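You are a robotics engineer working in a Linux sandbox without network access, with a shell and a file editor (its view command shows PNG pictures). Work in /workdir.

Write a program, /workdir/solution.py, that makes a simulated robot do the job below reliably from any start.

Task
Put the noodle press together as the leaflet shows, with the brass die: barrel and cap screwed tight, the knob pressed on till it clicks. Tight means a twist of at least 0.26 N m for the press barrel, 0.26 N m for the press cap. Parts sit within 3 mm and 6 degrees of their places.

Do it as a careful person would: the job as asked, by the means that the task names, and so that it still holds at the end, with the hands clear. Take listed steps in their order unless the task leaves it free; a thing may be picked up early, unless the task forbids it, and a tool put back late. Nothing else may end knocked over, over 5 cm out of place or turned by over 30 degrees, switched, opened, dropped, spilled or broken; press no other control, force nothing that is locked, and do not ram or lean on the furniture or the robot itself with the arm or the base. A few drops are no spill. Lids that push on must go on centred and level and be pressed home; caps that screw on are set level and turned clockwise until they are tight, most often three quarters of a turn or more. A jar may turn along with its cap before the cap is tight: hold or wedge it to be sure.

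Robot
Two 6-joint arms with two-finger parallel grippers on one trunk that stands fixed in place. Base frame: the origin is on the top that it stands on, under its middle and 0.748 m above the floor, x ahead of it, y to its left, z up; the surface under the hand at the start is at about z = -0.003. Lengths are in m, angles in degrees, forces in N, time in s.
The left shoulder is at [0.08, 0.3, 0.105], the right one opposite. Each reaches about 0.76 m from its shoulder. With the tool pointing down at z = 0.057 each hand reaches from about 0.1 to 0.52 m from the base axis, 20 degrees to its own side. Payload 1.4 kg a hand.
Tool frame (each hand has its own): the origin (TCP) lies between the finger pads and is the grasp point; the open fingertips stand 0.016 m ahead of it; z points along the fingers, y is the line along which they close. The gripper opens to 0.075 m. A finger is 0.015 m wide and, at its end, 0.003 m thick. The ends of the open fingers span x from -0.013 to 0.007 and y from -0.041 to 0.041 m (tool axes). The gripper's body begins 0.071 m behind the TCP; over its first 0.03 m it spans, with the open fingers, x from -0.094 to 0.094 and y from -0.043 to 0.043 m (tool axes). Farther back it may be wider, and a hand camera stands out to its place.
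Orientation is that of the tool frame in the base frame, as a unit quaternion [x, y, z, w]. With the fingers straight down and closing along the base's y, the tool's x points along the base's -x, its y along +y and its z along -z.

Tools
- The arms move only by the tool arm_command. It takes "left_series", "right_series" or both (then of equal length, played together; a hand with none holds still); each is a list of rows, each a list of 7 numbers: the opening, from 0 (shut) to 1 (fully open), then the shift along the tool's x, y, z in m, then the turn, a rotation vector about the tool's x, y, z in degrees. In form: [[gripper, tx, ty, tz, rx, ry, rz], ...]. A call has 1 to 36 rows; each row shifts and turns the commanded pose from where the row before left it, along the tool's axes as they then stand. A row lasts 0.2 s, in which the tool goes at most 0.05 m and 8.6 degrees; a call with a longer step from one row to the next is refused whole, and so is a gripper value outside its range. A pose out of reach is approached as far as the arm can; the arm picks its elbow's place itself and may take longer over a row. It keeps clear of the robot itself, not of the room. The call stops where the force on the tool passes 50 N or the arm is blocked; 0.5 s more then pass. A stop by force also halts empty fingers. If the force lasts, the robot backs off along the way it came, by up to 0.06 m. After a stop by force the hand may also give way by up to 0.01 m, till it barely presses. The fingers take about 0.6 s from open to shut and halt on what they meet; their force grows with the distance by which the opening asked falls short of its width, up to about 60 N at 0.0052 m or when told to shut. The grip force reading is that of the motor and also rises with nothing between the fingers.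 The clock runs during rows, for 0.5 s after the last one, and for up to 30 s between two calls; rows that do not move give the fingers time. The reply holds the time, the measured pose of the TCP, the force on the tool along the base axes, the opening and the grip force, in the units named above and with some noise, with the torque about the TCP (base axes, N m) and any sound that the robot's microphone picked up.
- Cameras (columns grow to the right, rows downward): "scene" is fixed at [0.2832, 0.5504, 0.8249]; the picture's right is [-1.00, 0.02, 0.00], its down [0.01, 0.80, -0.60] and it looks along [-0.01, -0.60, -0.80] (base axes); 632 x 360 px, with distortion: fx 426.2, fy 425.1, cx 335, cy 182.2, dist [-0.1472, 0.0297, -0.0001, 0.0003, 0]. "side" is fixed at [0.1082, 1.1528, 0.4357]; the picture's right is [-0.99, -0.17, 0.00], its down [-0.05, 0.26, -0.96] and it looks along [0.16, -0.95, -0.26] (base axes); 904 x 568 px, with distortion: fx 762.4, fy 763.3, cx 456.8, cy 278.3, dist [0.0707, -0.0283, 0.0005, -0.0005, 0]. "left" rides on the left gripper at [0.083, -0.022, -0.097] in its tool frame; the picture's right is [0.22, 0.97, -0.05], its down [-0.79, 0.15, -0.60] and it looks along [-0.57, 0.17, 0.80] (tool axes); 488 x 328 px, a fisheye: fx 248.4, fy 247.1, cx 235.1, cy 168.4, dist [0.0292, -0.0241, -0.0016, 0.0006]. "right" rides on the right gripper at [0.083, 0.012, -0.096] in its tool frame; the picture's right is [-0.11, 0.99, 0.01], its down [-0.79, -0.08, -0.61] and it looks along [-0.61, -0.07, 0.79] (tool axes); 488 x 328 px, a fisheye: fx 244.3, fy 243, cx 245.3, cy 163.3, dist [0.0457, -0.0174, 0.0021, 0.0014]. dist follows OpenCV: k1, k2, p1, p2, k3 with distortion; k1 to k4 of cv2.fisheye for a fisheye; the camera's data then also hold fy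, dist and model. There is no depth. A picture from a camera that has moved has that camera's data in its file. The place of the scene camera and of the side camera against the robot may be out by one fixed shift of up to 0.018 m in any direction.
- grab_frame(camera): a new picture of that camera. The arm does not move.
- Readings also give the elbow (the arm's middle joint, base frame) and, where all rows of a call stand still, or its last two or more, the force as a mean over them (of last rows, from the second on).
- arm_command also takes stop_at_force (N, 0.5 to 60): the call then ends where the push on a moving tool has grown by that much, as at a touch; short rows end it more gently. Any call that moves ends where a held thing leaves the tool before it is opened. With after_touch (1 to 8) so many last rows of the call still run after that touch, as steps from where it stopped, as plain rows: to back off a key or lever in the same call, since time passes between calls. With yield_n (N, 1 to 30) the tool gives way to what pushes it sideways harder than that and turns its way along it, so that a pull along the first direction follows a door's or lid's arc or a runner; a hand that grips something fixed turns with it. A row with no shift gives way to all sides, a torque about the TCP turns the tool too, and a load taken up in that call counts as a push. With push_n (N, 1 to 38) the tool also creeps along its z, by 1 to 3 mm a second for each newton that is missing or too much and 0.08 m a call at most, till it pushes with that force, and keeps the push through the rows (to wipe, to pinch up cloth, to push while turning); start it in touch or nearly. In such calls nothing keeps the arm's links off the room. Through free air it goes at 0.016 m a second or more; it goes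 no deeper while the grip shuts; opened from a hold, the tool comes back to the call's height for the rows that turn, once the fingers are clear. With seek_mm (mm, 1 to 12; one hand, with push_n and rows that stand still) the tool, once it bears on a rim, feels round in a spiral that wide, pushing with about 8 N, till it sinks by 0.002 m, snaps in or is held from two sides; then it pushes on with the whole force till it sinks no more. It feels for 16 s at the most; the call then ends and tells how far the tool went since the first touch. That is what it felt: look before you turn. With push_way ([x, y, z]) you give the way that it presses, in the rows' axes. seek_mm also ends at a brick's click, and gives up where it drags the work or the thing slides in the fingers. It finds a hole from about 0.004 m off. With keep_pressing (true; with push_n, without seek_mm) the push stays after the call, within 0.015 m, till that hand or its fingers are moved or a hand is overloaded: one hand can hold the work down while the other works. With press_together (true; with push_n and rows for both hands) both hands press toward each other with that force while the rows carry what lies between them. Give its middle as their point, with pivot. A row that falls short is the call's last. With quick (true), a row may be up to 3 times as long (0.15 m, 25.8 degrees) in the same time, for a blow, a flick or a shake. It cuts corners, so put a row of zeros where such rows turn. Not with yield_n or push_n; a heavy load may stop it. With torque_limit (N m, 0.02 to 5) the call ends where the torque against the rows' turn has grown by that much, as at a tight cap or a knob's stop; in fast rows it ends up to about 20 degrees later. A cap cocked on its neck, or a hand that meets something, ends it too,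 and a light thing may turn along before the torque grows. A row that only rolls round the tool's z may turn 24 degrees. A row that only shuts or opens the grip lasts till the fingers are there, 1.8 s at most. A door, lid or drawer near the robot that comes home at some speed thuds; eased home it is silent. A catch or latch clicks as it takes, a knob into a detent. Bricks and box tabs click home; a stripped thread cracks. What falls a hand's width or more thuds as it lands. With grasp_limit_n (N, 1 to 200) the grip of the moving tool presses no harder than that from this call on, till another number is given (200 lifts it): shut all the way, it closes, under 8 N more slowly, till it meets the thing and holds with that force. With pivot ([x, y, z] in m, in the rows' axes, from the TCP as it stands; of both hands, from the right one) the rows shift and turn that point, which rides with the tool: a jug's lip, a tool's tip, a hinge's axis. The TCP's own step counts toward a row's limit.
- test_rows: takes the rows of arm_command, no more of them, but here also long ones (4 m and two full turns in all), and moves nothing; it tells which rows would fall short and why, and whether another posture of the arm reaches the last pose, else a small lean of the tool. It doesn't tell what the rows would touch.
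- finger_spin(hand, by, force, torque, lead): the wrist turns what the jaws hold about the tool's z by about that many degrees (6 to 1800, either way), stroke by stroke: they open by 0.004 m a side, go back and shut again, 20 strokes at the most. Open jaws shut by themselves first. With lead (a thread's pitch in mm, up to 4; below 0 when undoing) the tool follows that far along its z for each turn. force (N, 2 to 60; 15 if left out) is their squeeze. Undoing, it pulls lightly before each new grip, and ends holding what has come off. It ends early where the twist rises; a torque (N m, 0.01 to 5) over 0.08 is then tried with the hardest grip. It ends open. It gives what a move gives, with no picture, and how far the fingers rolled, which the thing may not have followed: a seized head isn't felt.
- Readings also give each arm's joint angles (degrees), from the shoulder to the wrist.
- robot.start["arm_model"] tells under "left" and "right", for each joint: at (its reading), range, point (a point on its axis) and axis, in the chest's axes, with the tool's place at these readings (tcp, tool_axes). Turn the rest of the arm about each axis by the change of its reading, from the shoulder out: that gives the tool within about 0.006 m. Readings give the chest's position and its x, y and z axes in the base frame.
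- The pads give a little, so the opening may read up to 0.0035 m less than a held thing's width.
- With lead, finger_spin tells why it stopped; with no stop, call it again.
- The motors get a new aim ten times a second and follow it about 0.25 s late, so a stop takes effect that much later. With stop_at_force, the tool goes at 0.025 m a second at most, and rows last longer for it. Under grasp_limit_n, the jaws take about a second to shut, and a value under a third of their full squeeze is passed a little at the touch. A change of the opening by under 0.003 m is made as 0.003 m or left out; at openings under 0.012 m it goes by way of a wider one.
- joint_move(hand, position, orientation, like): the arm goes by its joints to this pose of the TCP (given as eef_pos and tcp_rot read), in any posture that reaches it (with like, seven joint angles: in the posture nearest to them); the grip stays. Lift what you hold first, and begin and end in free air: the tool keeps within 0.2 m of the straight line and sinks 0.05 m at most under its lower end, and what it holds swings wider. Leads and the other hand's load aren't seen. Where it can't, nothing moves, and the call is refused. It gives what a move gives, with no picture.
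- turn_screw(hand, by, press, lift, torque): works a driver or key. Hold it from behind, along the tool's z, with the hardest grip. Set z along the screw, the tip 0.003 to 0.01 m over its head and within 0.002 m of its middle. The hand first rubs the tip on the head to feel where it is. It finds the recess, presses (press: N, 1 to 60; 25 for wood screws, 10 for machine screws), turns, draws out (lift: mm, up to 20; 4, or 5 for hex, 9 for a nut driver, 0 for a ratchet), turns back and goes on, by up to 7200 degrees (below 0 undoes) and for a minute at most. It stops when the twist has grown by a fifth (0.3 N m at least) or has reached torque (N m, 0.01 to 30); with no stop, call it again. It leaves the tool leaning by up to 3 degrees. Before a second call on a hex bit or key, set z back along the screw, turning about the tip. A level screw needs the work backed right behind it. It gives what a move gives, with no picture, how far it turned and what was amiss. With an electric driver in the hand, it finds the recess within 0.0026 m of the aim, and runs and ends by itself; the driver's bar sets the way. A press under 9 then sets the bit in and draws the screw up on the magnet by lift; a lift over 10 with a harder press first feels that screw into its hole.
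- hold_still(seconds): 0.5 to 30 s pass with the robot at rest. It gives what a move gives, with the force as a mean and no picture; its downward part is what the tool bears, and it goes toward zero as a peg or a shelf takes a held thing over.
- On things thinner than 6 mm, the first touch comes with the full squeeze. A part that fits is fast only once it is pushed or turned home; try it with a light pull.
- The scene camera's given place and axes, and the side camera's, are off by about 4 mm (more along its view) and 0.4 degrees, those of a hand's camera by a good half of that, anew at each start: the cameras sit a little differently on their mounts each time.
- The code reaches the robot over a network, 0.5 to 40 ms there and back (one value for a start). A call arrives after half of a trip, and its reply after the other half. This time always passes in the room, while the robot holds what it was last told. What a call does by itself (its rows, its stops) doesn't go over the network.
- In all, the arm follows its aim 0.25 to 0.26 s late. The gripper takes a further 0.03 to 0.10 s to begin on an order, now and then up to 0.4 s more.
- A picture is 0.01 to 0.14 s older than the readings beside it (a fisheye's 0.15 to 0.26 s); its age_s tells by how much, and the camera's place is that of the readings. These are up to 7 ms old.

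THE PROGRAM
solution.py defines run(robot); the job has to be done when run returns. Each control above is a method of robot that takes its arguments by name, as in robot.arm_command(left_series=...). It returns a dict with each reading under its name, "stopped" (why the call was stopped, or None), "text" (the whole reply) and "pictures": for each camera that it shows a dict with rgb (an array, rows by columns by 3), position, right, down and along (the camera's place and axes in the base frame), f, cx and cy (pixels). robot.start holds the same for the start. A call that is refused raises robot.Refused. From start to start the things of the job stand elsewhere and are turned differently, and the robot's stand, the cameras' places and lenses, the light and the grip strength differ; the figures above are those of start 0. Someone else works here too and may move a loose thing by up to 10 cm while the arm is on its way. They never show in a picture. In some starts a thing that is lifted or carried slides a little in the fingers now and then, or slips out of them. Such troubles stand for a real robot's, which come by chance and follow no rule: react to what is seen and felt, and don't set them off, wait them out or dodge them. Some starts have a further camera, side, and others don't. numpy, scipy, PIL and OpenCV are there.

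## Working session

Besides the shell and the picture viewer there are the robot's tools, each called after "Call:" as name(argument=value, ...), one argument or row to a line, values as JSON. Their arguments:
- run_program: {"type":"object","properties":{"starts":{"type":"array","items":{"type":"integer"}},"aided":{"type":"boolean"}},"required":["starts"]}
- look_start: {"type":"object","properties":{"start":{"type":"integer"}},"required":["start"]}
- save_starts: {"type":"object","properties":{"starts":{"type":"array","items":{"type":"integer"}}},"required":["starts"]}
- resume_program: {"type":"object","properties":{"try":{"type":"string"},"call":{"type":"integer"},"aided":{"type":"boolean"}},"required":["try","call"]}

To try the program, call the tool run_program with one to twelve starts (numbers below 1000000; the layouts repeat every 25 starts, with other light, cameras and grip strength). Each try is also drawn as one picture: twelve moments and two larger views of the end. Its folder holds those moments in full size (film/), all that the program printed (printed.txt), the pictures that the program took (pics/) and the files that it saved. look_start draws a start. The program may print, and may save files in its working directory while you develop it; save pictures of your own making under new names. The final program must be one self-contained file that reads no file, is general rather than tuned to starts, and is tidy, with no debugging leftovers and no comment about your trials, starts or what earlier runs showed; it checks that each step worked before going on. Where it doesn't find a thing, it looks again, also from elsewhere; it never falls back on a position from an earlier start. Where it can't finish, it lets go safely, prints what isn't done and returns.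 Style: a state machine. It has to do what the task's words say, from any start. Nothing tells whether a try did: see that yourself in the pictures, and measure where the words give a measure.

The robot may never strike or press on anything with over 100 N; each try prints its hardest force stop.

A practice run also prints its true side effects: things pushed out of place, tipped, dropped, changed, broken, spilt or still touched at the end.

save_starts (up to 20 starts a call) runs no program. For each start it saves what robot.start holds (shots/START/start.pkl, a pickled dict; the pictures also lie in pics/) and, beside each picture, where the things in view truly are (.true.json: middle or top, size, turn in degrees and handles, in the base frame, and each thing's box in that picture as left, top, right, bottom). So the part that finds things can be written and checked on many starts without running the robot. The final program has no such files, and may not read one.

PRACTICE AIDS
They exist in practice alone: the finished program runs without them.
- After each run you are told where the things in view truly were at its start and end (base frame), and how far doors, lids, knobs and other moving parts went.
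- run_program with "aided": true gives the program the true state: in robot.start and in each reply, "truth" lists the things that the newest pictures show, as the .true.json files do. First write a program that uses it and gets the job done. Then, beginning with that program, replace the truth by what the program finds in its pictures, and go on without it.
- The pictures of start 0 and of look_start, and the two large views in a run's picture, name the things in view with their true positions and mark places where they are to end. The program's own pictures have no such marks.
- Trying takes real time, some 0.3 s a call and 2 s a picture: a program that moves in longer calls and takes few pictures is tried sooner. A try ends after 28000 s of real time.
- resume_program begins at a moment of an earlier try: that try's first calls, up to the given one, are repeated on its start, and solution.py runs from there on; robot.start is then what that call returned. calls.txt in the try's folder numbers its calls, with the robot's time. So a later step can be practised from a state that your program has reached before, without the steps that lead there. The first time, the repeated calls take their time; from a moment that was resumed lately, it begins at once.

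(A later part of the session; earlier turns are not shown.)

```bash
cd /workdir && ls && wc -l src/*.py && cat src/p6_plan.py
```

```text
__pycache__
build.sh
dev
pics
runs
shots
solution.py
src
src_ctx2
start0
tools_truth.py
   97 src/p0_geom.py
  118 src/p1_shapes.py
  103 src/p2_view.py
  329 src/p3_world.py
  143 src/p4_find.py
  231 src/p5_hand.py
  187 src/p6_plan.py
  429 src/p7_job.py
 1637 total
# ---------------------------------------------------------------------------------- planning

class Part:
    """How a part is held and where it goes, given in mm and degrees."""

    def __init__(self, width, holds, leans, mouth, inside, rest, seat, guide="stand", turn_hold=None):
        self.width = width * MM                # between the fingers
        self.holds = np.array(holds) * MM      # heights of the fingertips over its foot, the best first
        self.leans = np.array(leans) * DEG     # of the fingers, the best first
        self.turn_hold = turn_hold and turn_hold * MM    # the hold for screwing it
        self.guide = guide                     # what it goes into or over
        # Heights of its foot on the press:
        self.mouth = mouth * MM                # where it meets its guide
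        self.inside = inside * MM              # from where on it can only go on to its place
        self.rest = rest * MM                  # where it rests by its own weight
        self.seat = seat * MM                  # where it is home


PARTS = {
    "die": Part(42.3, [1.5], [12, 18, 24, 30, 36, 41], 96.7, 98.5, 92, 92),
    "barrel": Part(46.9, [35, 60], [20, 26, 32, 38, 44, 50], 99, 95, 92.3, 86.3, turn_hold=35),
    "piston": Part(9.1, [84, 70, 56], [36, 42, 48, 54], 180, 173, 100, 100, "barrel"),
    "cap": Part(55.4, [1.5], [26, 30, 34, 38, 41], 228.5, 210, 175.7, 169.7, "piston", turn_hold=-2),
    "knob": Part(43.3, [13], [32, 36, 40, 44, 47], 228.5, 221, 216, 215, "piston"),
}
FINGERTIPS = np.array([(4, 0, 17.6), (-6.2, 0, 16.3)]) * MM
GRIPPER_BALLS = np.array([(-60, 25, -92, 33), (-60, -25, -92, 33), (-12, 25, -88, 28), (-12, -25, -88, 28),
                          (40, 0, -100, 22), (-44, 0, -140, 40), (-44, 0, -195, 48), (-44, 0, -245, 48)]) * MM
FINGER_BALLS = np.array([(-1, 2, 11, 6), (-8, 4, -8, 14), (-20, 12, -35, 26)]) * MM
ROBOT_POSTS = [(0, 0, 0.05, 1.0), (0.06, 0.3, 0.06, 0.15), (0.06, -0.3, 0.06, 0.15)]


def holding_pose(foot, hold, toward, lean):
    """The tool round a part, its fingertips that high over the ground under the part."""
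    axes = leaning(toward, lean)
    pinch = axes @ [-1 * MM, 0, 12 * MM if hold < 5 * MM else 4 * MM]
    return frame(foot - pinch * [1, 1, 0] + (hold - (FINGERTIPS @ axes[2]).min()) * UP, axes)


def facing(pose):
    """The heading of a tool whose closing line is about level."""
    return bearing(np.cross(pose[:3, 1], UP))


def stand_off(pose, share=1.0):
    """A pose clear of the part that this pose would hold, with the part in full view."""
    return shifted(pose, share * (0.05 * UP - 0.06 * heading(facing(pose))))


@dataclass
class Grasp:
    hand: Hand
    hold: float
    toward: float
    lean: float
    opening: float         # of the fingers as they come down
    cost: float

    def pose(self, foot):
        return holding_pose(foot, self.hold, self.toward, self.lean)


def cheapest(grasps):
    return min(grasps, key=lambda grasp: grasp.cost, default=None)


class Planner:
    """Finds poses and ways that the arms reach and that keep clear of the things."""

    def __init__(self, world):
        self.world = world
        self.missing = {}      # for a lost thing, the post that it is likely to be in
        self.bumps = []        # of the ground round the part that is to be taken
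        self.shunned = []      # headings from which the fingers have missed that part

    def _posts(self, but):
        """Upright cylinders round all that stands about: x, y, radius, top."""
        world = self.world
        posts = ROBOT_POSTS + list(self.missing.values())
        posts += [(x, y, 3 * MM, world.table + TRAY_RIM) for x, y, _ in self.bumps]
        for name in world.standing():
            if name != but:
                x, y, z = world.position(name)
                corners = [(0.086, 0.01), (0.072, 0.08), (0.033, 0.083), (0.024, 0.09)] if name == "stand" \
                    else SHAPES[name].solids[0].corners
                posts += [(x, y, r * world.size, z + h * world.size) for r, h in corners if r * h > 0]
        return np.array(posts)

    def clearance(self, hand, poses, but=None, gap=None):
        """The least distance that a hand, with what it holds, keeps from things in these poses."""
        fingers = FINGER_BALLS + [0, (gap or hand.gap) / 2, 0, 0]
        body = [*GRIPPER_BALLS, (*self.world.mount(hand.side)[:3, 3], 24 * MM)]
        balls = [*body, *fingers, *(fingers * [1, -1, 1, 1])]
        for name in self.world.carried_by(hand.side):
            balls.append((*transform(self.world.place(name), 0.012 * UP), SHAPES[name].radius))
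        balls, posts = np.array(balls), self._posts(but)
        centres = np.array([transform(pose, balls[:, :3]) for pose in poses])[:, :, None]
        beside = norm(centres[..., :2] - posts[:, :2], axis=-1) - posts[:, 2]
        above = centres[..., 2] - posts[:, 3]
        from_posts = np.hypot(np.maximum(beside, 0), np.maximum(above, 0)) - balls[:, 3:]
        from_table = centres[:, :len(body), 0, 2] - balls[:len(body), 3] - self.world.table - TRAY_FLOOR
        return min(from_posts.min(), 2 * from_table.min())

    @staticmethod
    def raised(hand, pose, height=0.0):
        """The nearest pose within reach at that height or more: drawn in, or leaning more."""
        inward = -heading(hand.bearing(pose[:3, 3]))
        pose = shifted(pose, max(0, height - pose[2, 3]) * UP)
        changes = [(back, lean) for back in (0, 3, 6, 10, 15, -3, -6, -10) for lean in (0, 8, 16, 24, 32)]
        for back, lean in sorted(changes, key=lambda change: 3 * abs(change[0]) + change[1]):
            other = moved(pose, np.r_[0.01 * back * inward, np.cross(UP, inward) * lean * DEG])
            if hand.reaches(other):
                return other
        return pose

    def route(self, hand, goal):
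        """Poses that lead to the goal over whatever stands between."""
        start, routes = hand.pose, []
        wanted = min(0.035, self.clearance(hand, [start, goal]) - 2 * MM)
        lowest = max(start[2, 3], goal[2, 3])
        for height in [lowest, *np.arange(lowest + 0.03, 0.36, 0.03)]:
            stops = [start, self.raised(hand, start, height), self.raised(hand, goal, height), goal]
            across = self.clearance(hand, hand.line(*stops[1:3], 0.015))
            ends = self.clearance(hand, hand.line(*stops[:2], 0.015) + hand.line(*stops[2:], 0.015))
            routes.append((min(across - 0.035, ends - wanted, 0), stops[1:]))
            if routes[-1][0] == 0:
                break
        return max(routes, key=lambda route: round(route[0], 3))[1]

    def vantage(self, hand, place, toward, lean):
        """The lowest clear pose over a place from which a hand overlooks the table; or None."""
        for height in np.arange(0.2, 0.36, 0.03):
            pose = self.raised(hand, frame(place * [1, 1, 0], leaning(toward, lean)), height)
            if hand.reaches(pose) and self.clearance(hand, [pose]) > 0.02:
                return pose
        return None

    def on_press(self, height):
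        return self.world.position("stand") + height * self.world.size * UP

    def grasp(self, hand, name, foot, hold, lean):
        """The best grasp of a part at a place with this hold and lean; or None."""
        opening = PARTS[name].width * self.world.size + 0.012 if hold < TRAY_RIM else Hand.OPEN
        grasps = []
        for swing in sorted(np.arange(-90, 91, 15) * DEG, key=abs):
            toward = hand.bearing(foot) + swing
            pose = holding_pose(foot, hold, toward, lean)
            poses = [pose, shifted(pose, 0.03 * UP), stand_off(pose)]
            room = self.clearance(hand, poses, but=name, gap=opening)
            if room > 0 and all(hand.reaches(p, 4 * DEG) for p in poses):
                cramped = max(0, 0.02 - room) / 0.004
                cramped += 5 * sum(abs(wrapped(toward - other)) < 25 * DEG for other in self.shunned)
                cost = cramped + abs(swing) / (30 * DEG) + max(0, hand.distance(foot) - 0.48) / 0.02
                grasps.append(Grasp(hand, hold, toward, lean, opening, cost))
                if not cramped:
                    break
        return cheapest(grasps)

    def delivers(self, hand, name, hold, lean):
        """Whether a hand that holds a part so can bring it over its place on the press."""
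        foot = self.on_press(PARTS[name].mouth + 0.015)
        return hand.reaches(holding_pose(foot, hold, hand.bearing(foot), lean - 2 * DEG), 4 * DEG)

    def grasp_for_press(self, hands, name):
        """The best grasp with which a part goes straight to the press; or None."""
        part, grasps = PARTS[name], []
        for hand, (i, hold), (j, lean) in product(hands, enumerate(part.holds), enumerate(part.leans)):
            if self.delivers(hand, name, hold, lean):
                grasp = self.grasp(hand, name, self.world.position(name), hold, lean)
                if grasp:
                    grasps.append(replace(grasp, cost=grasp.cost + 2.5 * i + j))
        return cheapest(grasps)

    def relay(self, hands, name, spots):
        """Grasps and a spot for standing a part where the hand that is nearest to the press
        gets at it well; or None."""
        part, foot = PARTS[name], self.world.position(name)
        giver, taker = (min(hands, key=lambda hand: hand.distance(place)) for place in (foot, self.on_press(0)))
        spots = [spot for spot in spots if norm(spot - foot) > 0.04]
        for spot in sorted(spots, key=lambda spot: abs(taker.distance(spot) - 0.38))[:200:20]:
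            if taker.distance(spot) < max(0.5, taker.distance(foot) - 0.03):
                take, leave = (self.grasp(giver, name, place, part.holds[0], part.leans[0]) for place in (foot, spot))
                if take and leave:
                    return take, leave, spot
        return None
```

```bash
cd /workdir && cat src/p7_job.py
```

```text
# ----------------------------------------------------------------------------------- the job

class State(Enum):
    SURVEY = auto()        # look over the table and find everything
    CHOOSE = auto()        # decide what is needed next
    SEARCH = auto()        # look for a thing that is missing
    PLAN = auto()          # look at the part from above and choose a grasp
    TAKE = auto()
    SET_DOWN = auto()      # stand the part on a tray again
    CARRY = auto()         # bring it to the press
    INSERT = auto()
    PRESS = auto()         # the knob, till it clicks
    RELEASE = auto()
    CHECK = auto()         # see how the part sits on the press
    SCREW = auto()
    FINISH = auto()
    END = auto()


# Where a hand looks from: heading from its arm's foot (degrees, outward), distance, lean (degrees).
PARK = (55, 0.2, 18)
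SWEEPS = ([(0, 0.28, 16), (-25, 0.36, 22), (-45, 0.27, 15), (-60, 0.16, 18), (-20, 0.16, 18), (20, 0.16, 18), PARK],
          [(35, 0.32, 18), (10, 0.4, 24), (-15, 0.24, 15), (-40, 0.4, 24), (-62, 0.25, 16), (-40, 0.12, 20),
           (0, 0.12, 20), (80, 0.2, 18), PARK])
PECKS = np.array([(0, 0), (-1.5, 0), (1.5, 0), (-3, 0), (3, 0), (0, 1.5), (0, -1.5)]) * MM    # ahead, aside
SLIDE_DOUBT = np.r_[4 * MM, 0.5 * MM, 4 * MM, 1.5 * DEG, 7 * DEG, 1.5 * DEG]    # of a part in the fingers
NUDGE_DOUBT = np.r_[8 * MM, 8 * MM, 0, 0, 0, 12 * DEG]                          # of a thing on the table
STUCK_DOUBT = np.r_[2 * MM, 2 * MM, 10 * MM, 5 * DEG, 5 * DEG, 0]               # of a part short of its seat
SEATED_DOUBT = np.r_[0.5 * MM, 0.5 * MM, 2 * MM, 0.4 * DEG, 0.4 * DEG, 0]
SNUG_TWIST, TIGHT_TWIST = 0.22, 0.52     # N m as read, which takes in some 0.1 of the joints' friction
MOST_TROUBLES = 10                       # with one part


class Job:
    """The state machine.  Each state is a method that returns the next one or raises Trouble,
    after which CHOOSE decides afresh from what the hand holds and what is known."""

    def __init__(self, robot):
        self.robot, start = robot, robot.start
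        arms = {side: Arm(start["arm_model"][side], np.array(start["chest position"])) for side in SIDES}
        self.world = World({side: inverse(arms[side].tool) @ camera_frame(start["pictures"][side]) for side in SIDES})
        self.hands = [Hand(robot, side, arms[side], self.world) for side in SIDES]
        self.planner = Planner(self.world)
        self.hand = self.hands[0]      # the one at work
        self.todo = list(PARTS)
        self.fastened = set()
        self.troubles = 0
        self.grasp = None              # with which the part is taken
        self.leave = self.spot = None  # how and where it can be set down
        self.relaying = False

    @property
    def name(self):
        """The part whose turn it is."""
        return self.todo[0]

    @property
    def part(self):
        return PARTS[self.name]

    def run(self):
        state = State.SURVEY
        while state is not State.END:
            try:
                state = getattr(self, state.name.lower())()
            except (Trouble, self.robot.Refused) as trouble:
                print(f"{state.name}: {trouble}")
                if isinstance(trouble, Lost):
                    self.forget(trouble.name)
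                self.troubles += 1
                state = State.CHOOSE if self.troubles < MOST_TROUBLES + 4 else State.END
        print(f"Not done: {', '.join(self.todo)}." if self.todo else "The press is together.")

    # Looking

    def forget(self, name):
        riders = self.world.carried_by("stand") if name == "stand" else []
        top = max([SHAPES[name].height] + [PARTS[rider].rest + SHAPES[rider].height for rider in riders])
        x, y = self.world.pose(name, self.hand.posture)[:2, 3]
        self.planner.missing[name] = (x, y, 0.12, self.world.table + top * self.world.size)
        del self.world.things[name]

    def look(self):
        """A picture, with the fingers or what they hold fitted to it."""
        view = self.hand.look()
        if self.hand.gap > 0.072:
            self.world.fit(view, ["fingers"])
        for name in self.world.carried_by(self.hand.side):
            if all(self.world.track(view, [name], more * SLIDE_DOUBT) < PLAINLY for more in (1, 3)):
                raise Trouble(f"the {name} does not show in the fingers")
        return view

    def look_at(self, name):
        """Makes sure where a thing is; a part of the press is fitted with all the others."""
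        view = self.look()
        press = ["stand"] + self.world.carried_by("stand")
        names = press if name in press else [name]
        if self.world.track(view, names, NUDGE_DOUBT) < PLAINLY:
            raise Lost(names[0])
        return view

    def look_round(self):
        """Makes sure where the part is, and that its neighbours have stayed where they were."""
        world, view = self.world, self.look_at(self.name)
        for other in world.carried_by("table") if self.troubles < MOST_TROUBLES / 2 else []:
            if (other in self.todo[1:] and norm(world.position(other) - world.position(self.name)) < 0.22
                    and world.outline(view, [other]).share > 0.7 and world.track(view, [other], NUDGE_DOUBT) < 0.35):
                raise Lost(other)
        return view

    def go(self, pose, **options):
        self.hand.move(*self.planner.route(self.hand, self.planner.raised(self.hand, pose)), rest=2, **options)

    def post(self, outward, distance, lean):
        toward = outward * DEG * np.sign(self.hand.arm.foot[1])
        return self.planner.vantage(self.hand, self.hand.arm.foot + distance * heading(toward), toward, lean * DEG)

    def vantages(self, place):
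        """Poses from which the hand looks down at a place from several sides."""
        poses = [self.planner.vantage(self.hand, place - 0.1 * heading(toward), toward, 16 * DEG)
                 for toward in self.hand.bearing(place) + np.array([0, 35, -35]) * DEG]
        return [pose for pose in poses if pose is not None]

    def park(self):
        pose = self.post(*PARK)
        if pose is None:
            raise Trouble(f"the {self.hand.side} hand has no room to stand aside")
        self.go(pose)

    def use(self, hand):
        """Only one hand at a time is over the work."""
        if hand is not self.hand:
            self.park()
            self.hand = hand

    def views_from(self, poses):
        views = []
        for pose in poses:
            if pose is not None:
                self.go(pose)
                views.append(self.look())
        return views

    def sweep(self, posts):
        views = []
        for hand in sorted(self.hands, key=lambda hand: hand is not self.hand):
            self.use(hand)
            views += self.views_from([self.post(*post) for post in posts])
        return views

    # Handling

    def upright(self, foot, toward):
        """The tool's pose that has the held part upright with its foot at a place."""
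        place, axes = self.world.place(self.name), leaning(toward, self.leave.lean)
        axes = rotation(turn_between(axes @ place[:3, 2], UP)) @ axes
        return frame(foot - axes @ place[:3, 3], axes)

    def over(self, height, swing=0.0, offset=(0, 0), guide=None):
        """The tool's pose that has the held part at a height on the press, in line with its guide."""
        foot, guide = self.planner.on_press(height), guide or self.part.guide
        foot[:2] = transform(self.world.pose(guide), UP * SHAPES[guide].height)[:2]
        toward = self.hand.bearing(foot) + swing
        return self.upright(foot + rotation(UP * toward) @ [*offset, 0], toward)

    def held_foot(self):
        return self.world.place(self.name)[:3, 3]

    def height(self):
        """Of the part's foot on the press, as in PARTS."""
        return (self.world.pose(self.name, self.hand.posture)[2, 3] - self.world.table) / self.world.size

    def after_touch(self):
        """A touch may have shifted the press, and the part in the fingers."""
        self.world.loosen("stand", NUDGE_DOUBT / 4)
        for name in self.world.carried_by(self.hand.side):
            self.world.loosen(name, SLIDE_DOUBT / 6)

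    def close(self, force):
        self.hand.grip(0, force)
        if abs(self.hand.gap - self.part.width * self.world.size) > 2.5 * MM:
            raise Trouble(f"the fingers have missed the {self.name}")

    def let_go(self, opening):
        """Stops pressing before the fingers open, or they would drag the work along."""
        self.hand.follow([self.hand.pose] * 3)
        if opening > self.hand.gap + 0.02:
            self.hand.grip(self.hand.gap + 0.012)
        self.hand.grip(opening)

    def step_back(self):
        hand = self.hand
        away = self.planner.raised(hand, stand_off(shifted(hand.pose, -0.015 * UP)))
        hand.move(shifted(hand.pose, 0.012 * UP), away, step=0.015)
        hand.grip(Hand.OPEN)

    def twist(self, axis):
        """The torque against a clockwise turn about an upright axis through this point."""
        return (self.hand.moment + np.cross(self.hand.position - axis, self.hand.force))[2]

    def grip_to_turn(self, widest):
        """Swings back round the part and grips it; returns how far the hand can then turn."""
        hand, name = self.hand, self.name

        def around(swing, lift=0.0):
            foot = self.world.position(name)
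            return holding_pose(foot + lift * UP, self.part.turn_hold, hand.bearing(foot) + swing, self.grasp.lean)

        swings = [swing for swing in np.arange(-widest, widest + DEG, 5 * DEG)
                  if all(hand.reaches(around(swing, lift), 5 * DEG) for lift in (0, 0.016))]
        if len(swings) < 4:
            raise Trouble(f"the hand has no room to turn the {name}")
        now = wrapped(facing(hand.pose) - hand.bearing(self.world.position(name)))
        hand.move(*[around(swing, 0.012) for swing in np.linspace(now, swings[-1], 8)], rest=2)
        self.look_at(name)
        hand.settle(around(swings[-1]))
        self.close(45)
        return swings[-1] - swings[0]

    def stroke(self, widest, step, push, most):
        """Turns the part clockwise, at most till the twist is that much, and returns the twist.
        The push holds the stand fast on the table."""
        hand, span = self.hand, self.grip_to_turn(widest)
        start, axis, load = hand.goal, self.world.position(self.name), np.r_[-push * UP, 0, 0, 0]
        self.after_touch()
        self.world.loosen(self.name, SEATED_DOUBT / 3)
        hand.follow([start] * 3, load=load)
        for angle in np.linspace(0, span, round(span / step) + 1)[1:]:
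            hand.move(turned_about(start, axis, -angle * UP), load=load, rest=0)
            twist = self.twist(axis)
            if twist > most - 0.04:
                hand.follow([hand.goal], load=load, rest=3)
                twist = (twist + self.twist(axis)) / 2
                if twist > most:
                    break
        self.let_go(Hand.OPEN)
        return twist

    # The states

    def survey(self):
        for hand in self.hands:
            toward = hand.bearing(hand.position)
            hand.move(frame(hand.arm.foot + 0.3 * heading(toward) + 0.2 * UP, leaning(toward, 16 * DEG)))
        views = self.sweep(SWEEPS[0])
        for name in ("stand", "barrel", "piston", "cap", "knob", "die"):
            find(self.world, views, name)
        return State.CHOOSE

    def choose(self):
        world = self.world
        holding = any(world.carried_by(side) for side in SIDES)
        if holding:
            self.use(self.grasp.hand)
        elif self.hand.opening < Hand.OPEN:
            self.let_go(self.grasp.opening)
            self.step_back()
        if not self.todo or self.troubles >= MOST_TROUBLES:
            return State.SET_DOWN if holding else State.FINISH
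        if self.planner.missing or "stand" not in world.things or self.name not in world.things:
            return State.SEARCH
        if holding:
            return State.SET_DOWN if self.relaying else State.CARRY
        return State.CHECK if self.name in world.carried_by("stand") else State.PLAN

    def search(self):
        world, missing = self.world, self.planner.missing
        name = next(name for name in ("stand", *missing, self.name) if name not in world.things)
        near = np.r_[missing[name][:2], 0] if name in missing else None
        found = near is not None and find(world, self.views_from(self.vantages(near)), name, near)
        if not found and name in ("stand", self.name):
            if not any(find(world, self.sweep(posts), name, near) for posts in SWEEPS):
                self.troubles += MOST_TROUBLES // 3
                raise Trouble(f"the {name} is nowhere to be seen")
        missing.pop(name, None)
        return State.CHOOSE

    def plan(self):
        world, planner, name = self.world, self.planner, self.name
        for other in world.carried_by("table"):
            world.loosen(other, NUDGE_DOUBT / 8)
        likely = planner.grasp_for_press(self.hands, name)
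        near = likely and likely.hand.distance(world.position(name)) < 0.57
        self.use(likely.hand if near else min(self.hands, key=lambda hand: hand.distance(world.position(name))))
        for pose in self.vantages(world.position(name))[:1]:
            self.go(pose)
        ground = Ground(world, self.look_round(), world.position(name))
        planner.bumps = ground.bumps()
        grasp = planner.grasp_for_press(self.hands, name)
        relay = None if grasp and near else planner.relay(self.hands, name, ground.bare_spots(0.04))
        if not grasp and not relay:
            raise Trouble(f"no hand gets at the {name}")
        self.grasp, self.leave, self.spot = relay or (grasp, grasp, world.position(name))
        self.relaying = relay is not None
        return State.TAKE

    def take(self):
        world, name, grasp, hand = self.world, self.name, self.grasp, self.grasp.hand
        self.use(hand)
        self.go(stand_off(grasp.pose(world.position(name))))
        self.look_round()
        hand.move(stand_off(grasp.pose(world.position(name)), 0.6), step=0.015, rest=2)
        self.look_round()
        hand.grip(grasp.opening)
        hand.settle(shifted(grasp.pose(world.position(name)), 0.011 * UP))
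        self.look_round()
        self.planner.shunned.append(grasp.toward)
        pose = grasp.pose(world.position(name))
        if hand.lower(pose, step=1.6 * MM) and hand.position[2] > pose[2, 3] + 4 * MM:
            raise Trouble(f"the fingers meet something beside the {name}")
        self.close(30)
        self.planner.shunned.clear()
        place = inverse(hand.pose) @ world.pose(name)
        tilt = np.arctan2(place[0, 2], place[2, 2])
        world.put(name, hand.side, frame(place[:3, 3] * [1, 0, 1], rotation([0, tilt, 0])), SLIDE_DOUBT / 3)
        hand.move(shifted(hand.pose, 0.025 * UP), step=0.01, rest=2)
        self.look()
        return State.CHOOSE

    def set_down(self):
        hand, name, toward = self.hand, self.name, self.leave.toward
        self.go(self.upright(self.spot + 0.03 * UP, toward), step=0.015)
        self.look()
        hand.settle(self.upright(self.spot + 8 * MM * UP, toward), self.held_foot())
        hand.lower(self.upright(self.spot - 0.015 * UP, toward), self.held_foot())
        self.world.put(name, "table", frame(self.spot - self.world.table * UP), [3 * MM, 3 * MM, MM, 0, 0, 0])
        self.let_go(self.leave.opening)
        self.step_back()
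        self.troubles += 1
        return State.CHOOSE

    def carry(self):
        """Ends with looks from two sides, as one picture tells distance poorly."""
        above = self.over(self.part.mouth + 0.022)
        self.go(shifted(above, -0.07 * heading(facing(above))), step=0.02)
        self.look_at("stand")
        for swing in (-35 * DEG, 35 * DEG):
            poses = (self.over(self.part.mouth + 0.018, share * swing) for share in (1, 0.6))
            for pose in [pose for pose in poses if self.hand.reaches(pose)][:1]:
                self.hand.move(pose, step=0.02, rest=2)
                self.look_at("stand")
        return State.INSERT

    def insert(self):
        """Where the part meets a rim it is lifted and tried again a little to one side."""
        hand, part = self.hand, self.part
        hand.heard = ""
        for offset in PECKS:
            hand.settle(self.over(part.mouth + 6 * MM, offset=offset), self.held_foot())
            self.look_at("stand")
            touched = hand.lower(self.over(part.inside - 0.012, offset=offset), self.held_foot())
            self.after_touch()
            if self.height() < part.inside:
                break
        else:
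            raise Trouble(f"the {self.name} does not go on")
        if not touched or self.height() > part.rest + 0.01:
            bottom = self.over(part.rest - 6 * MM, offset=offset, guide="stand")
            hand.lower(bottom, self.held_foot(), step=3 * MM, give=6 * MM)
        return State.PRESS if self.name == "knob" else State.RELEASE

    def press(self):
        """Pushes a little ahead, too: that spares the wrist."""
        hand = self.hand
        hand.grip(0)
        pose = hand.pose
        way = 0.1 * heading(facing(pose)) - UP
        for force in range(10, 60, 5):
            hand.follow([pose] * 2, load=np.r_[force * way, 0, 0, 0], rest=2)
            if "snap" in hand.heard or "click" in hand.heard:
                self.fastened.add(self.name)
            if self.name in self.fastened or hand.force[2] > 42:
                break
        hand.follow([pose] * 4)
        return State.RELEASE

    def release(self):
        self.world.put(self.name, "stand", frame(UP * self.part.rest), SEATED_DOUBT)
        self.after_touch()
        self.let_go(Hand.OPEN)
        self.step_back()
        return State.CHECK

    def check(self):
        world, name, part = self.world, self.name, self.part
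        self.use(self.grasp.hand)
        if norm(self.hand.position - world.position(name)) > 0.18:
            foot = world.position(name)
            self.go(stand_off(replace(self.grasp, toward=self.hand.bearing(foot)).pose(foot)))
        if world.track(self.look_at(name), [name], STUCK_DOUBT) < 0.4:
            raise Lost(name, "is not on the press")
        level = world.pose(name)[2, 2] > np.cos(3.5 * DEG)
        if not level or self.height() > part.rest + 3 * MM or name == "knob" and name not in self.fastened:
            print(f"CHECK: the {name} is not home and is put on anew")
            self.troubles += 1
            return State.PLAN
        if part.turn_hold and name not in self.fastened:
            return State.SCREW
        if self.height() > part.seat + 3 * MM:
            self.fastened.discard(name)
            raise Trouble(f"the {name} is stiff short of its seat")
        world.loosen("piston", SEATED_DOUBT / 2)
        self.todo.pop(0)
        self.troubles = 0
        return State.CHOOSE

    def screw(self):
        """Long strokes run the thread down; a slow one with a fresh grip makes it tight."""
        twist = 0.0
        for _ in range(30):
            if twist < SNUG_TWIST:
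                twist = self.stroke(60 * DEG, 12 * DEG, 10, SNUG_TWIST)
                continue
            twist = self.stroke(15 * DEG, 3 * DEG, 22, TIGHT_TWIST)
            if twist > TIGHT_TWIST - 0.06:
                self.fastened.add(self.name)
                break
        self.step_back()
        if self.name not in self.fastened:
            raise Trouble(f"the {self.name} does not get tight")
        return State.CHECK

    def finish(self):
        self.park()
        return State.END


def run(robot):
    Job(robot).run()
```

```bash
cd /workdir && cat src/p5_hand.py src/p4_find.py
```

```text
# -------------------------------------------------------------------------------------- arms

class Trouble(Exception):
    """A step did not work."""


class Lost(Trouble):
    """A thing is not where it was."""

    def __init__(self, name, how="is not where it was"):
        super().__init__(f"the {name} {how}")
        self.name = name


class Arm:
    """The kinematics of one arm, from the robot's own model."""
    USED = [0, 1, 3, 4, 5, 6]
    LINK_WEIGHTS = np.array([14.0, 10.0, 4.4, 3.9, 6.9])
    MARGIN = 2.5 * DEG

    def __init__(self, model, chest):
        self.rest = np.array(model["at"])[self.USED] * DEG
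        self.low, self.high = np.array(model["range"])[self.USED].T * DEG
        self.points = np.array(model["point"])[self.USED] + chest
        self.axes = np.array(model["axis"])[self.USED]
        self.axes /= norm(self.axes, axis=1, keepdims=True)
        self.tool = frame(np.add(model["tcp"], chest), rotation(rotation_vector(np.array(model["tool_axes"]).T)))
        self.foot = self.points[0] * [1, 1, 0]

    def forward(self, joints):
        """The tool's pose, its Jacobian and the places of the joints."""
        link, axes, points = np.eye(4), np.zeros((6, 3)), np.zeros((6, 3))
        for i, angle in enumerate(joints - self.rest):
            axes[i], points[i] = link[:3, :3] @ self.axes[i], transform(link, self.points[i])
            turn = rotation(self.axes[i] * angle)
            link = link @ frame(self.points[i] - turn @ self.points[i], turn)
        pose = link @ self.tool
        return pose, np.vstack([np.cross(axes, pose[:3, 3] - points).T, axes.T]), points

    def posture(self, joints, way):
        pose, jacobian, points = self.forward(joints)
        masses = np.array([points[1:3].mean(0), points[2:4].mean(0), points[4], points[5],
                           transform(pose, [-0.04, 0, -0.09])])
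        carried = self.LINK_WEIGHTS * (np.arange(5) >= np.arange(6)[:, None] - 1)
        levers = carried @ masses - carried.sum(1, keepdims=True) * points
        return Posture(pose, joints, jacobian, (np.cross(UP, levers) * jacobian[3:].T).sum(1), way)

    def solve(self, pose, joints=None, margin=MARGIN):
        """Joint angles that give the pose, or None."""
        if joints is None:
            joints = np.array([0, 15, 85, 55, 90, 0]) * DEG
            joints[0] = bearing(pose[:3, 3] - self.foot) * self.axes[0, 2]
        low = np.maximum(self.low + margin, [-np.inf, -np.inf, 22 * DEG + 2 * margin, -np.inf, -np.inf, -np.inf])
        scale = np.repeat([1, 0.2], 3)
        for _ in range(25):
            reached, jacobian, _ = self.forward(joints)
            miss, jacobian = difference(pose, reached) * scale, jacobian * scale[:, None]
            if norm(miss) < 0.02 * MM:
                return joints
            damping = (1e-6 + 0.02 * miss @ miss) * np.eye(6)
            step = jacobian.T @ np.linalg.solve(jacobian @ jacobian.T + damping, miss)
            joints = np.clip(joints + step / max(1, 2 * np.abs(step).max()), low, self.high - margin)
        return None


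def camera_frame(picture):
    axes = np.array([picture["right"], picture["down"], picture["along"]], float).T
    return frame(picture["position"], rotation(rotation_vector(axes)))


class Hand:
    """Moves one arm.  All poses given to it are true ones: it allows for the estimated errors of
    the readings, for how far the arm trails and, when asked to push, for the joints' softness."""
    OPEN = 0.075
    STIFFNESS = np.array([350, 400, 350, 12, 10, 10.0])    # N m a radian

    def __init__(self, robot, side, arm, world):
        self.robot, self.side, self.arm, self.world = robot, side, arm, world
        self.opening = self.OPEN
        self.way = np.zeros(6)
        self.trim = np.zeros(6)
        self.load = np.zeros(6)
        self.heard = ""
        self._read(robot.start)
        self.aim = self.posture.joints
        self.command = self.posture.pose

    def _read(self, reply):
        side = self.side
        pose = frame(reply[side + "_eef_pos"], Rotation.from_quat(reply[side + "_tcp_rot"]).as_matrix())
        joints = np.array(reply[side + "_joint angles"])[Arm.USED] * DEG
        reached, jacobian, _ = self.arm.forward(joints)
        miss = difference(pose, reached) * np.repeat([1, 0.4], 3)
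        self.posture = self.arm.posture(joints + np.linalg.lstsq(jacobian, miss, rcond=0.01)[0], self.way)
        self.gap = reply[side + "_finger_gap"]
        self.force = np.array(reply[side + "_force"])
        self.moment = np.array(reply[side + "_moment"])
        self.heard += str(reply.get("heard", ""))

    @property
    def pose(self):
        return self.world.tool(self.side, self.posture)

    @property
    def position(self):
        return self.pose[:3, 3]

    @property
    def goal(self):
        """The pose that the tool was last sent to."""
        return self.world.tool(self.side, self.arm.posture(self.aim, self.way))

    def bearing(self, point):
        return bearing(point - self.arm.foot)

    def distance(self, point):
        return norm((point - self.arm.foot)[:2])

    def joints_for(self, pose, near=None, margin=Arm.MARGIN):
        """Joint readings at which the tool truly has this pose, or None."""
        joints = self.arm.solve(pose, margin=-3 * DEG) if near is None else near
        for limit in (-3 * DEG, margin):
            if joints is None:
                break
            error = self.world.tool_error(self.side, self.arm.posture(joints, self.way))
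            joints = self.arm.solve(moved(pose, -error), joints, limit)
        return joints

    def reaches(self, pose, margin=Arm.MARGIN):
        return self.joints_for(pose, margin=margin) is not None

    def _send(self, commands, **options):
        """Plays commanded poses as rows."""
        rows = []
        for command in commands:
            step = difference(command, self.command)
            count = int(max(norm(step[:3]) / 0.048, norm(step[3:]) / (8.4 * DEG))) + 1
            for _ in range(count):
                back = self.command[:3, :3].T
                rows.append(np.r_[self.opening / self.OPEN, back @ step[:3] / count,
                                  back @ step[3:] / count / DEG].tolist())
                self.command = moved(self.command, step / count)
        for first in range(0, len(rows), 36):
            reply = self.robot.arm_command(**{self.side + "_series": rows[first:first + 36]}, **options)
            self._read(reply)
            if reply["stopped"]:
                self.aim, self.command, self.load = self.posture.joints, self.posture.pose, np.zeros(6)
            for name in self.world.carried_by(self.side):
                if self.gap < 3 * MM or "left the tool" in str(reply["stopped"]):
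                    raise Lost(name, "has slipped out of the fingers")
            if reply["stopped"]:
                raise Trouble(f"the {self.side} hand was stopped: {reply['stopped']}")

    def _drive(self, path, load=np.zeros(6), rest=1):
        """Follows joint angles, one set a row, while the force and torque that the tool
        is to exert change evenly to load."""
        commands = []
        for i, joints in enumerate(path):
            self.way = np.clip(self.way + (joints - self.aim) / (0.3 * DEG), -1, 1)
            self.aim = joints
            exerted = self.load + (load - self.load) * (i + 1) / len(path)
            bend = self.arm.forward(joints)[1].T @ exerted / self.STIFFNESS
            commands.append(moved(self.arm.forward(joints + bend)[0], self.trim))
        self.load = load
        self._send(commands + commands[-1:] * rest)

    def follow(self, poses, **options):
        path = [self.aim]
        for pose in poses:
            joints = self.joints_for(pose, path[-1])
            if joints is not None:
                path.append(joints)
            elif pose is poses[-1]:
                raise Trouble(f"the {self.side} hand cannot reach its goal")
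        self._drive(path[1:], **options)

    def line(self, start, end, step):
        """Poses from start to end; long ways curve round the foot of the arm."""
        swing = wrapped(self.bearing(end[:3, 3]) - self.bearing(start[:3, 3]))
        rest = difference(turned_about(end, self.arm.foot, -swing * UP), start)
        length = norm(rest[:3]) + abs(swing) * self.distance(end[:3, 3])
        count = int(max(length / step, norm(difference(end, start)[3:]) / (3.5 * step))) + 1
        return [turned_about(moved(start, rest * share), self.arm.foot, swing * share * UP)
                for share in np.arange(1, count + 1) / count]

    def move(self, *poses, step=0.035, **options):
        """Goes through the poses, at most step a row."""
        starts = (self.goal, *poses)
        self.follow([p for start, end in zip(starts, poses) for p in self.line(start, end, step)], **options)

    def _steps_down(self, pose, point, step):
        """Goes down to the pose, steering a point of the tool onto its plumb line.
        Yields after each step how far that point has stayed behind."""
        height = max(0, self.goal[2, 3] - pose[2, 3])
        for left in np.linspace(height, 0, int(height / step) + 2)[1:]:
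            goal = shifted(pose, left * UP)
            self.follow([goal], rest=0)
            miss = transform(goal, point) - transform(self.pose, point)
            yield -miss[2]
            self.trim[:2] += np.clip(0.5 * miss[:2], -MM, MM)

    def settle(self, pose, point=np.zeros(3)):
        """Comes down to a pose in free air, learning how far the arm trails on that way."""
        self.move(shifted(pose, 14 * MM * UP), shifted(pose, 6 * MM * UP), step=0.012)
        self.trim += difference(self.goal, self.pose)
        for lag in self._steps_down(pose, point, 1.6 * MM):
            self.trim[2] -= 0.4 * lag

    def lower(self, pose, point=np.zeros(3), step=1.3 * MM, give=3.5 * MM):
        """Goes on down to the pose, unless something holds it back by about give; tells if so."""
        unloaded = self.force[2]
        for lag in self._steps_down(pose, point, step):
            if lag > give or lag > 0.35 * give and self.force[2] > unloaded + 1.3 * give / MM:
                return True
            if lag < 0.3 * MM:
                unloaded = max(unloaded, self.force[2])
        return False

    def grip(self, opening, force=200):
        self.opening = float(np.clip(opening, 0, self.OPEN))
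        self._send([self.command] * 3, grasp_limit_n=force)

    def look(self):
        picture = self.robot.grab_frame(camera=self.side)["pictures"][self.side]
        self.posture = self.arm.posture(self.posture.joints, self.way)
        self.posture.pose = camera_frame(picture) @ inverse(self.world.mounts[self.side])
        view = View(picture, self.side, self.posture, self.world.mount(self.side), self.gap)
        self.world.begin(view)
        return view


# ----------------------------------------------------------------------------------- finding

BODY_HEIGHTS = {"stand": 9 * MM, "die": 4 * MM, "barrel": 40 * MM, "piston": 8 * MM, "cap": 11 * MM, "knob": 27 * MM}


def floor_of(name):
    return 0.0 if name == "stand" else TRAY_FLOOR


def ramp(value, nought, one):
    return np.clip((value - nought) / (one - nought), 0, 1)


def warmth_of(colour):
    return (colour[..., 0] - colour[..., 2]) / (colour[..., 0] + colour[..., 2] + 10)


def body_points(name):
    """Points of a part at which its colour is taken."""
    radius = SHAPES[name].radius * (0.89 if name == "stand" else 0.6)
    return np.array([radius * heading(angle) + BODY_HEIGHTS[name] * UP for angle in np.arange(8) * 45 * DEG])


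def colour_match(view, name, pixels):
    """From 0 to 1: whether the pixels are grey like the stand, red like the knob, or brass."""
    seen = view.clear[view.index(pixels)][..., None] + 1e-6
    colour = (view.colours(pixels) * seen).sum(-2) / seen.sum(-2)
    if name == "stand":
        return ramp(np.abs(warmth_of(colour)), 0.14, 0.06) * ramp(colour.mean(-1), 190, 120)
    red, green, blue = np.moveaxis(colour, -1, 0)
    redness = ramp((red - green) / np.maximum(red - blue, 1), 0.5, 0.65)
    return ramp(warmth_of(colour), 0, 0.14) * (0.2 + 0.8 * (redness if name == "knob" else 1 - redness))


def sightings(world, view, name):
    """Scores and places on the table where a picture seems to show this part upright."""
    camera = world.camera(view)
    shape = ROUND_STAND if name == "stand" else SHAPES[name]
    height = camera[2, 3] - world.table - floor_of(name)
    large = shape.height > 0.05
    step, slack = (4 if large else 3) / view.focal[0], 3 if large else 2
    scores, places = [np.zeros(0)], [np.zeros((0, 3))]
    for dip in np.arange(step, 72 * DEG, step):
        foot = np.array([height * np.tan(dip), 0, -height])
        turns = Rotation.from_rotvec(np.arange(0, 2 * np.pi, step / np.sin(dip))[:, None] * UP).as_matrix()
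        middles = view.project(turns @ (foot + UP * shape.height / 3) @ camera[:3, :3])
        turns = turns[((middles > 0) & (middles < view.clear.shape[::-1])).all(1)]
        into = np.float32(turns.transpose(0, 2, 1) @ camera[:3, :3])
        colour = colour_match(view, name, view.project((body_points(name) + foot) @ into))
        turns, into, colour = turns[colour > 0.1], into[colour > 0.1], colour[colour > 0.1]
        for size in world.size * np.array([0.95, 1, 1.05] if large else [1]) if len(turns) else []:
            points, tangents, outer = shape.edges(-foot / size, 10 * MM if large else 4 * MM)
            points, tangents = points[outer] * size, tangents[outer]
            outward = points * [1, 1, 0] / norm(points[:, :2], axis=1, keepdims=True)
            pixels, ahead, around = (view.project(np.float32(points + foot + nudge) @ into)
                                     for nudge in (0, MM * tangents, 12 * MM * outward))
            seen = view.clear[view.index(pixels)]
            edges = view.edge_match(pixels, (ahead - pixels)[..., ::-1] * [1, -1], slack)
            edges = (edges * seen).sum(1) / np.maximum(seen.sum(1), 0.8 * len(points))
            on_tray = (ramp(warmth_of(view.colours(around)), -0.03, -0.12) * seen).sum(1) / (seen.sum(1) + 1)
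            ground = 1 if name == "stand" else 0.6 + 0.4 * on_tray
            scores.append(edges * ground * (0.3 + 0.7 * colour) * (1.15 - 0.4 * norm(foot)))
            places.append((turns @ foot + camera[:3, 3]) * [1, 1, 0])
    scores, places, found = np.concatenate(scores), np.vstack(places), []
    for other in world.carried_by("table"):
        room = max(SHAPES[other].radius, shape.radius) + 10 * MM
        scores[norm((places - world.position(other))[:, :2], axis=1) < room] = 0
    while len(found) < 3 and scores.any():
        best = scores.argmax()
        found.append((scores[best], places[best]))
        scores[norm(places - places[best], axis=1) < 0.03] = 0
    return found


def adopt(world, view, name, place, floor_doubt):
    """Enters a sighting into the estimate if the whole outline of the part fits there."""
    before, trials = world.saved(), []
    for yaw in np.arange(0, 120, 20) * DEG if name == "stand" else [0]:
        world.restore(before)
        world.begin(view)
        doubt = [0.1, 0.1, 0, 0, 0, 8 * DEG] if name == "stand" else [0.1, 0.1, floor_doubt, 0, 0, 0]
        world.put(name, "table", frame(place + UP * floor_of(name), rotation(UP * yaw)), doubt)
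        world.pin(view, name)
        trials.append((world.try_fit(view, [name]), world.saved()))
    fit, state = max(trials, key=lambda trial: trial[0].merit)
    if fit.quality < 0.65:
        return False
    world.restore(state)
    world.accept(fit)
    return True


def find(world, views, name, near=None):
    """Looks for a part in the pictures; a sighting counts if most other pictures bear it out."""
    seen = [(score, place, view) for view in views for score, place in sightings(world, view, name)
            if score > 0.55 or near is not None and score > 0.35 and norm((place - near)[:2]) < 0.13]
    before = world.saved()
    for _, place, view in sorted(seen, key=lambda sighting: -sighting[0])[:5]:
        if adopt(world, view, name, place, 0.3 * MM if near is None else 3 * MM):
            votes = 0.5
            for other in views:
                if other is not view:
                    world.begin(other)
                    fit = world.try_fit(other, [name])
                    if fit.share > 0.5:
                        votes += 1 if fit.quality > 0.65 else -1
                        if fit.quality > 0.65:
                            world.accept(fit)
            if votes > 0:
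                return True
        world.restore(before)
    return False


class Ground:
    """What a picture shows of the ground round a place.  The trays are blue and flat; where the
    blue ends there is a tray's rim, or something lies there."""
    CELL = 3 * MM

    def __init__(self, world, view, place):
        ticks = np.arange(-45, 46) * self.CELL
        self.points = np.dstack(np.meshgrid(place[0] + ticks, place[1] + ticks, world.table + 9 * MM))
        pixels = view.project(transform(inverse(world.camera(view)), self.points))
        hidden = world.hidden(view, self.points.reshape(-1, 3)).reshape(len(ticks), -1)
        seen = view.clear[view.index(pixels)] & ~self._widened(hidden, 4 * MM)
        colours = view.colours(pixels)
        blue = cv2.medianBlur(np.uint8(warmth_of(colours) < -0.05), 3) > 0
        self.tray, self.other = seen & blue, seen & ~blue & (colours.max(2) > 28)

    def _widened(self, cells, by):
        across = 2 * round(by / self.CELL) + 1
        disc = cv2.getStructuringElement(cv2.MORPH_ELLIPSE, (across, across))
        return cv2.dilate(np.uint8(cells), disc) > 0

    def bumps(self):
        return self.points[self.tray & self._widened(self.other, self.CELL)]

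    def bare_spots(self, radius):
        """Places on a tray with nothing that near them."""
        taken = self._widened(np.pad(~self.tray, 1, constant_values=True), radius)[1:-1, 1:-1]
        return self.points[~taken] + (TRAY_FLOOR - 9 * MM) * UP
```

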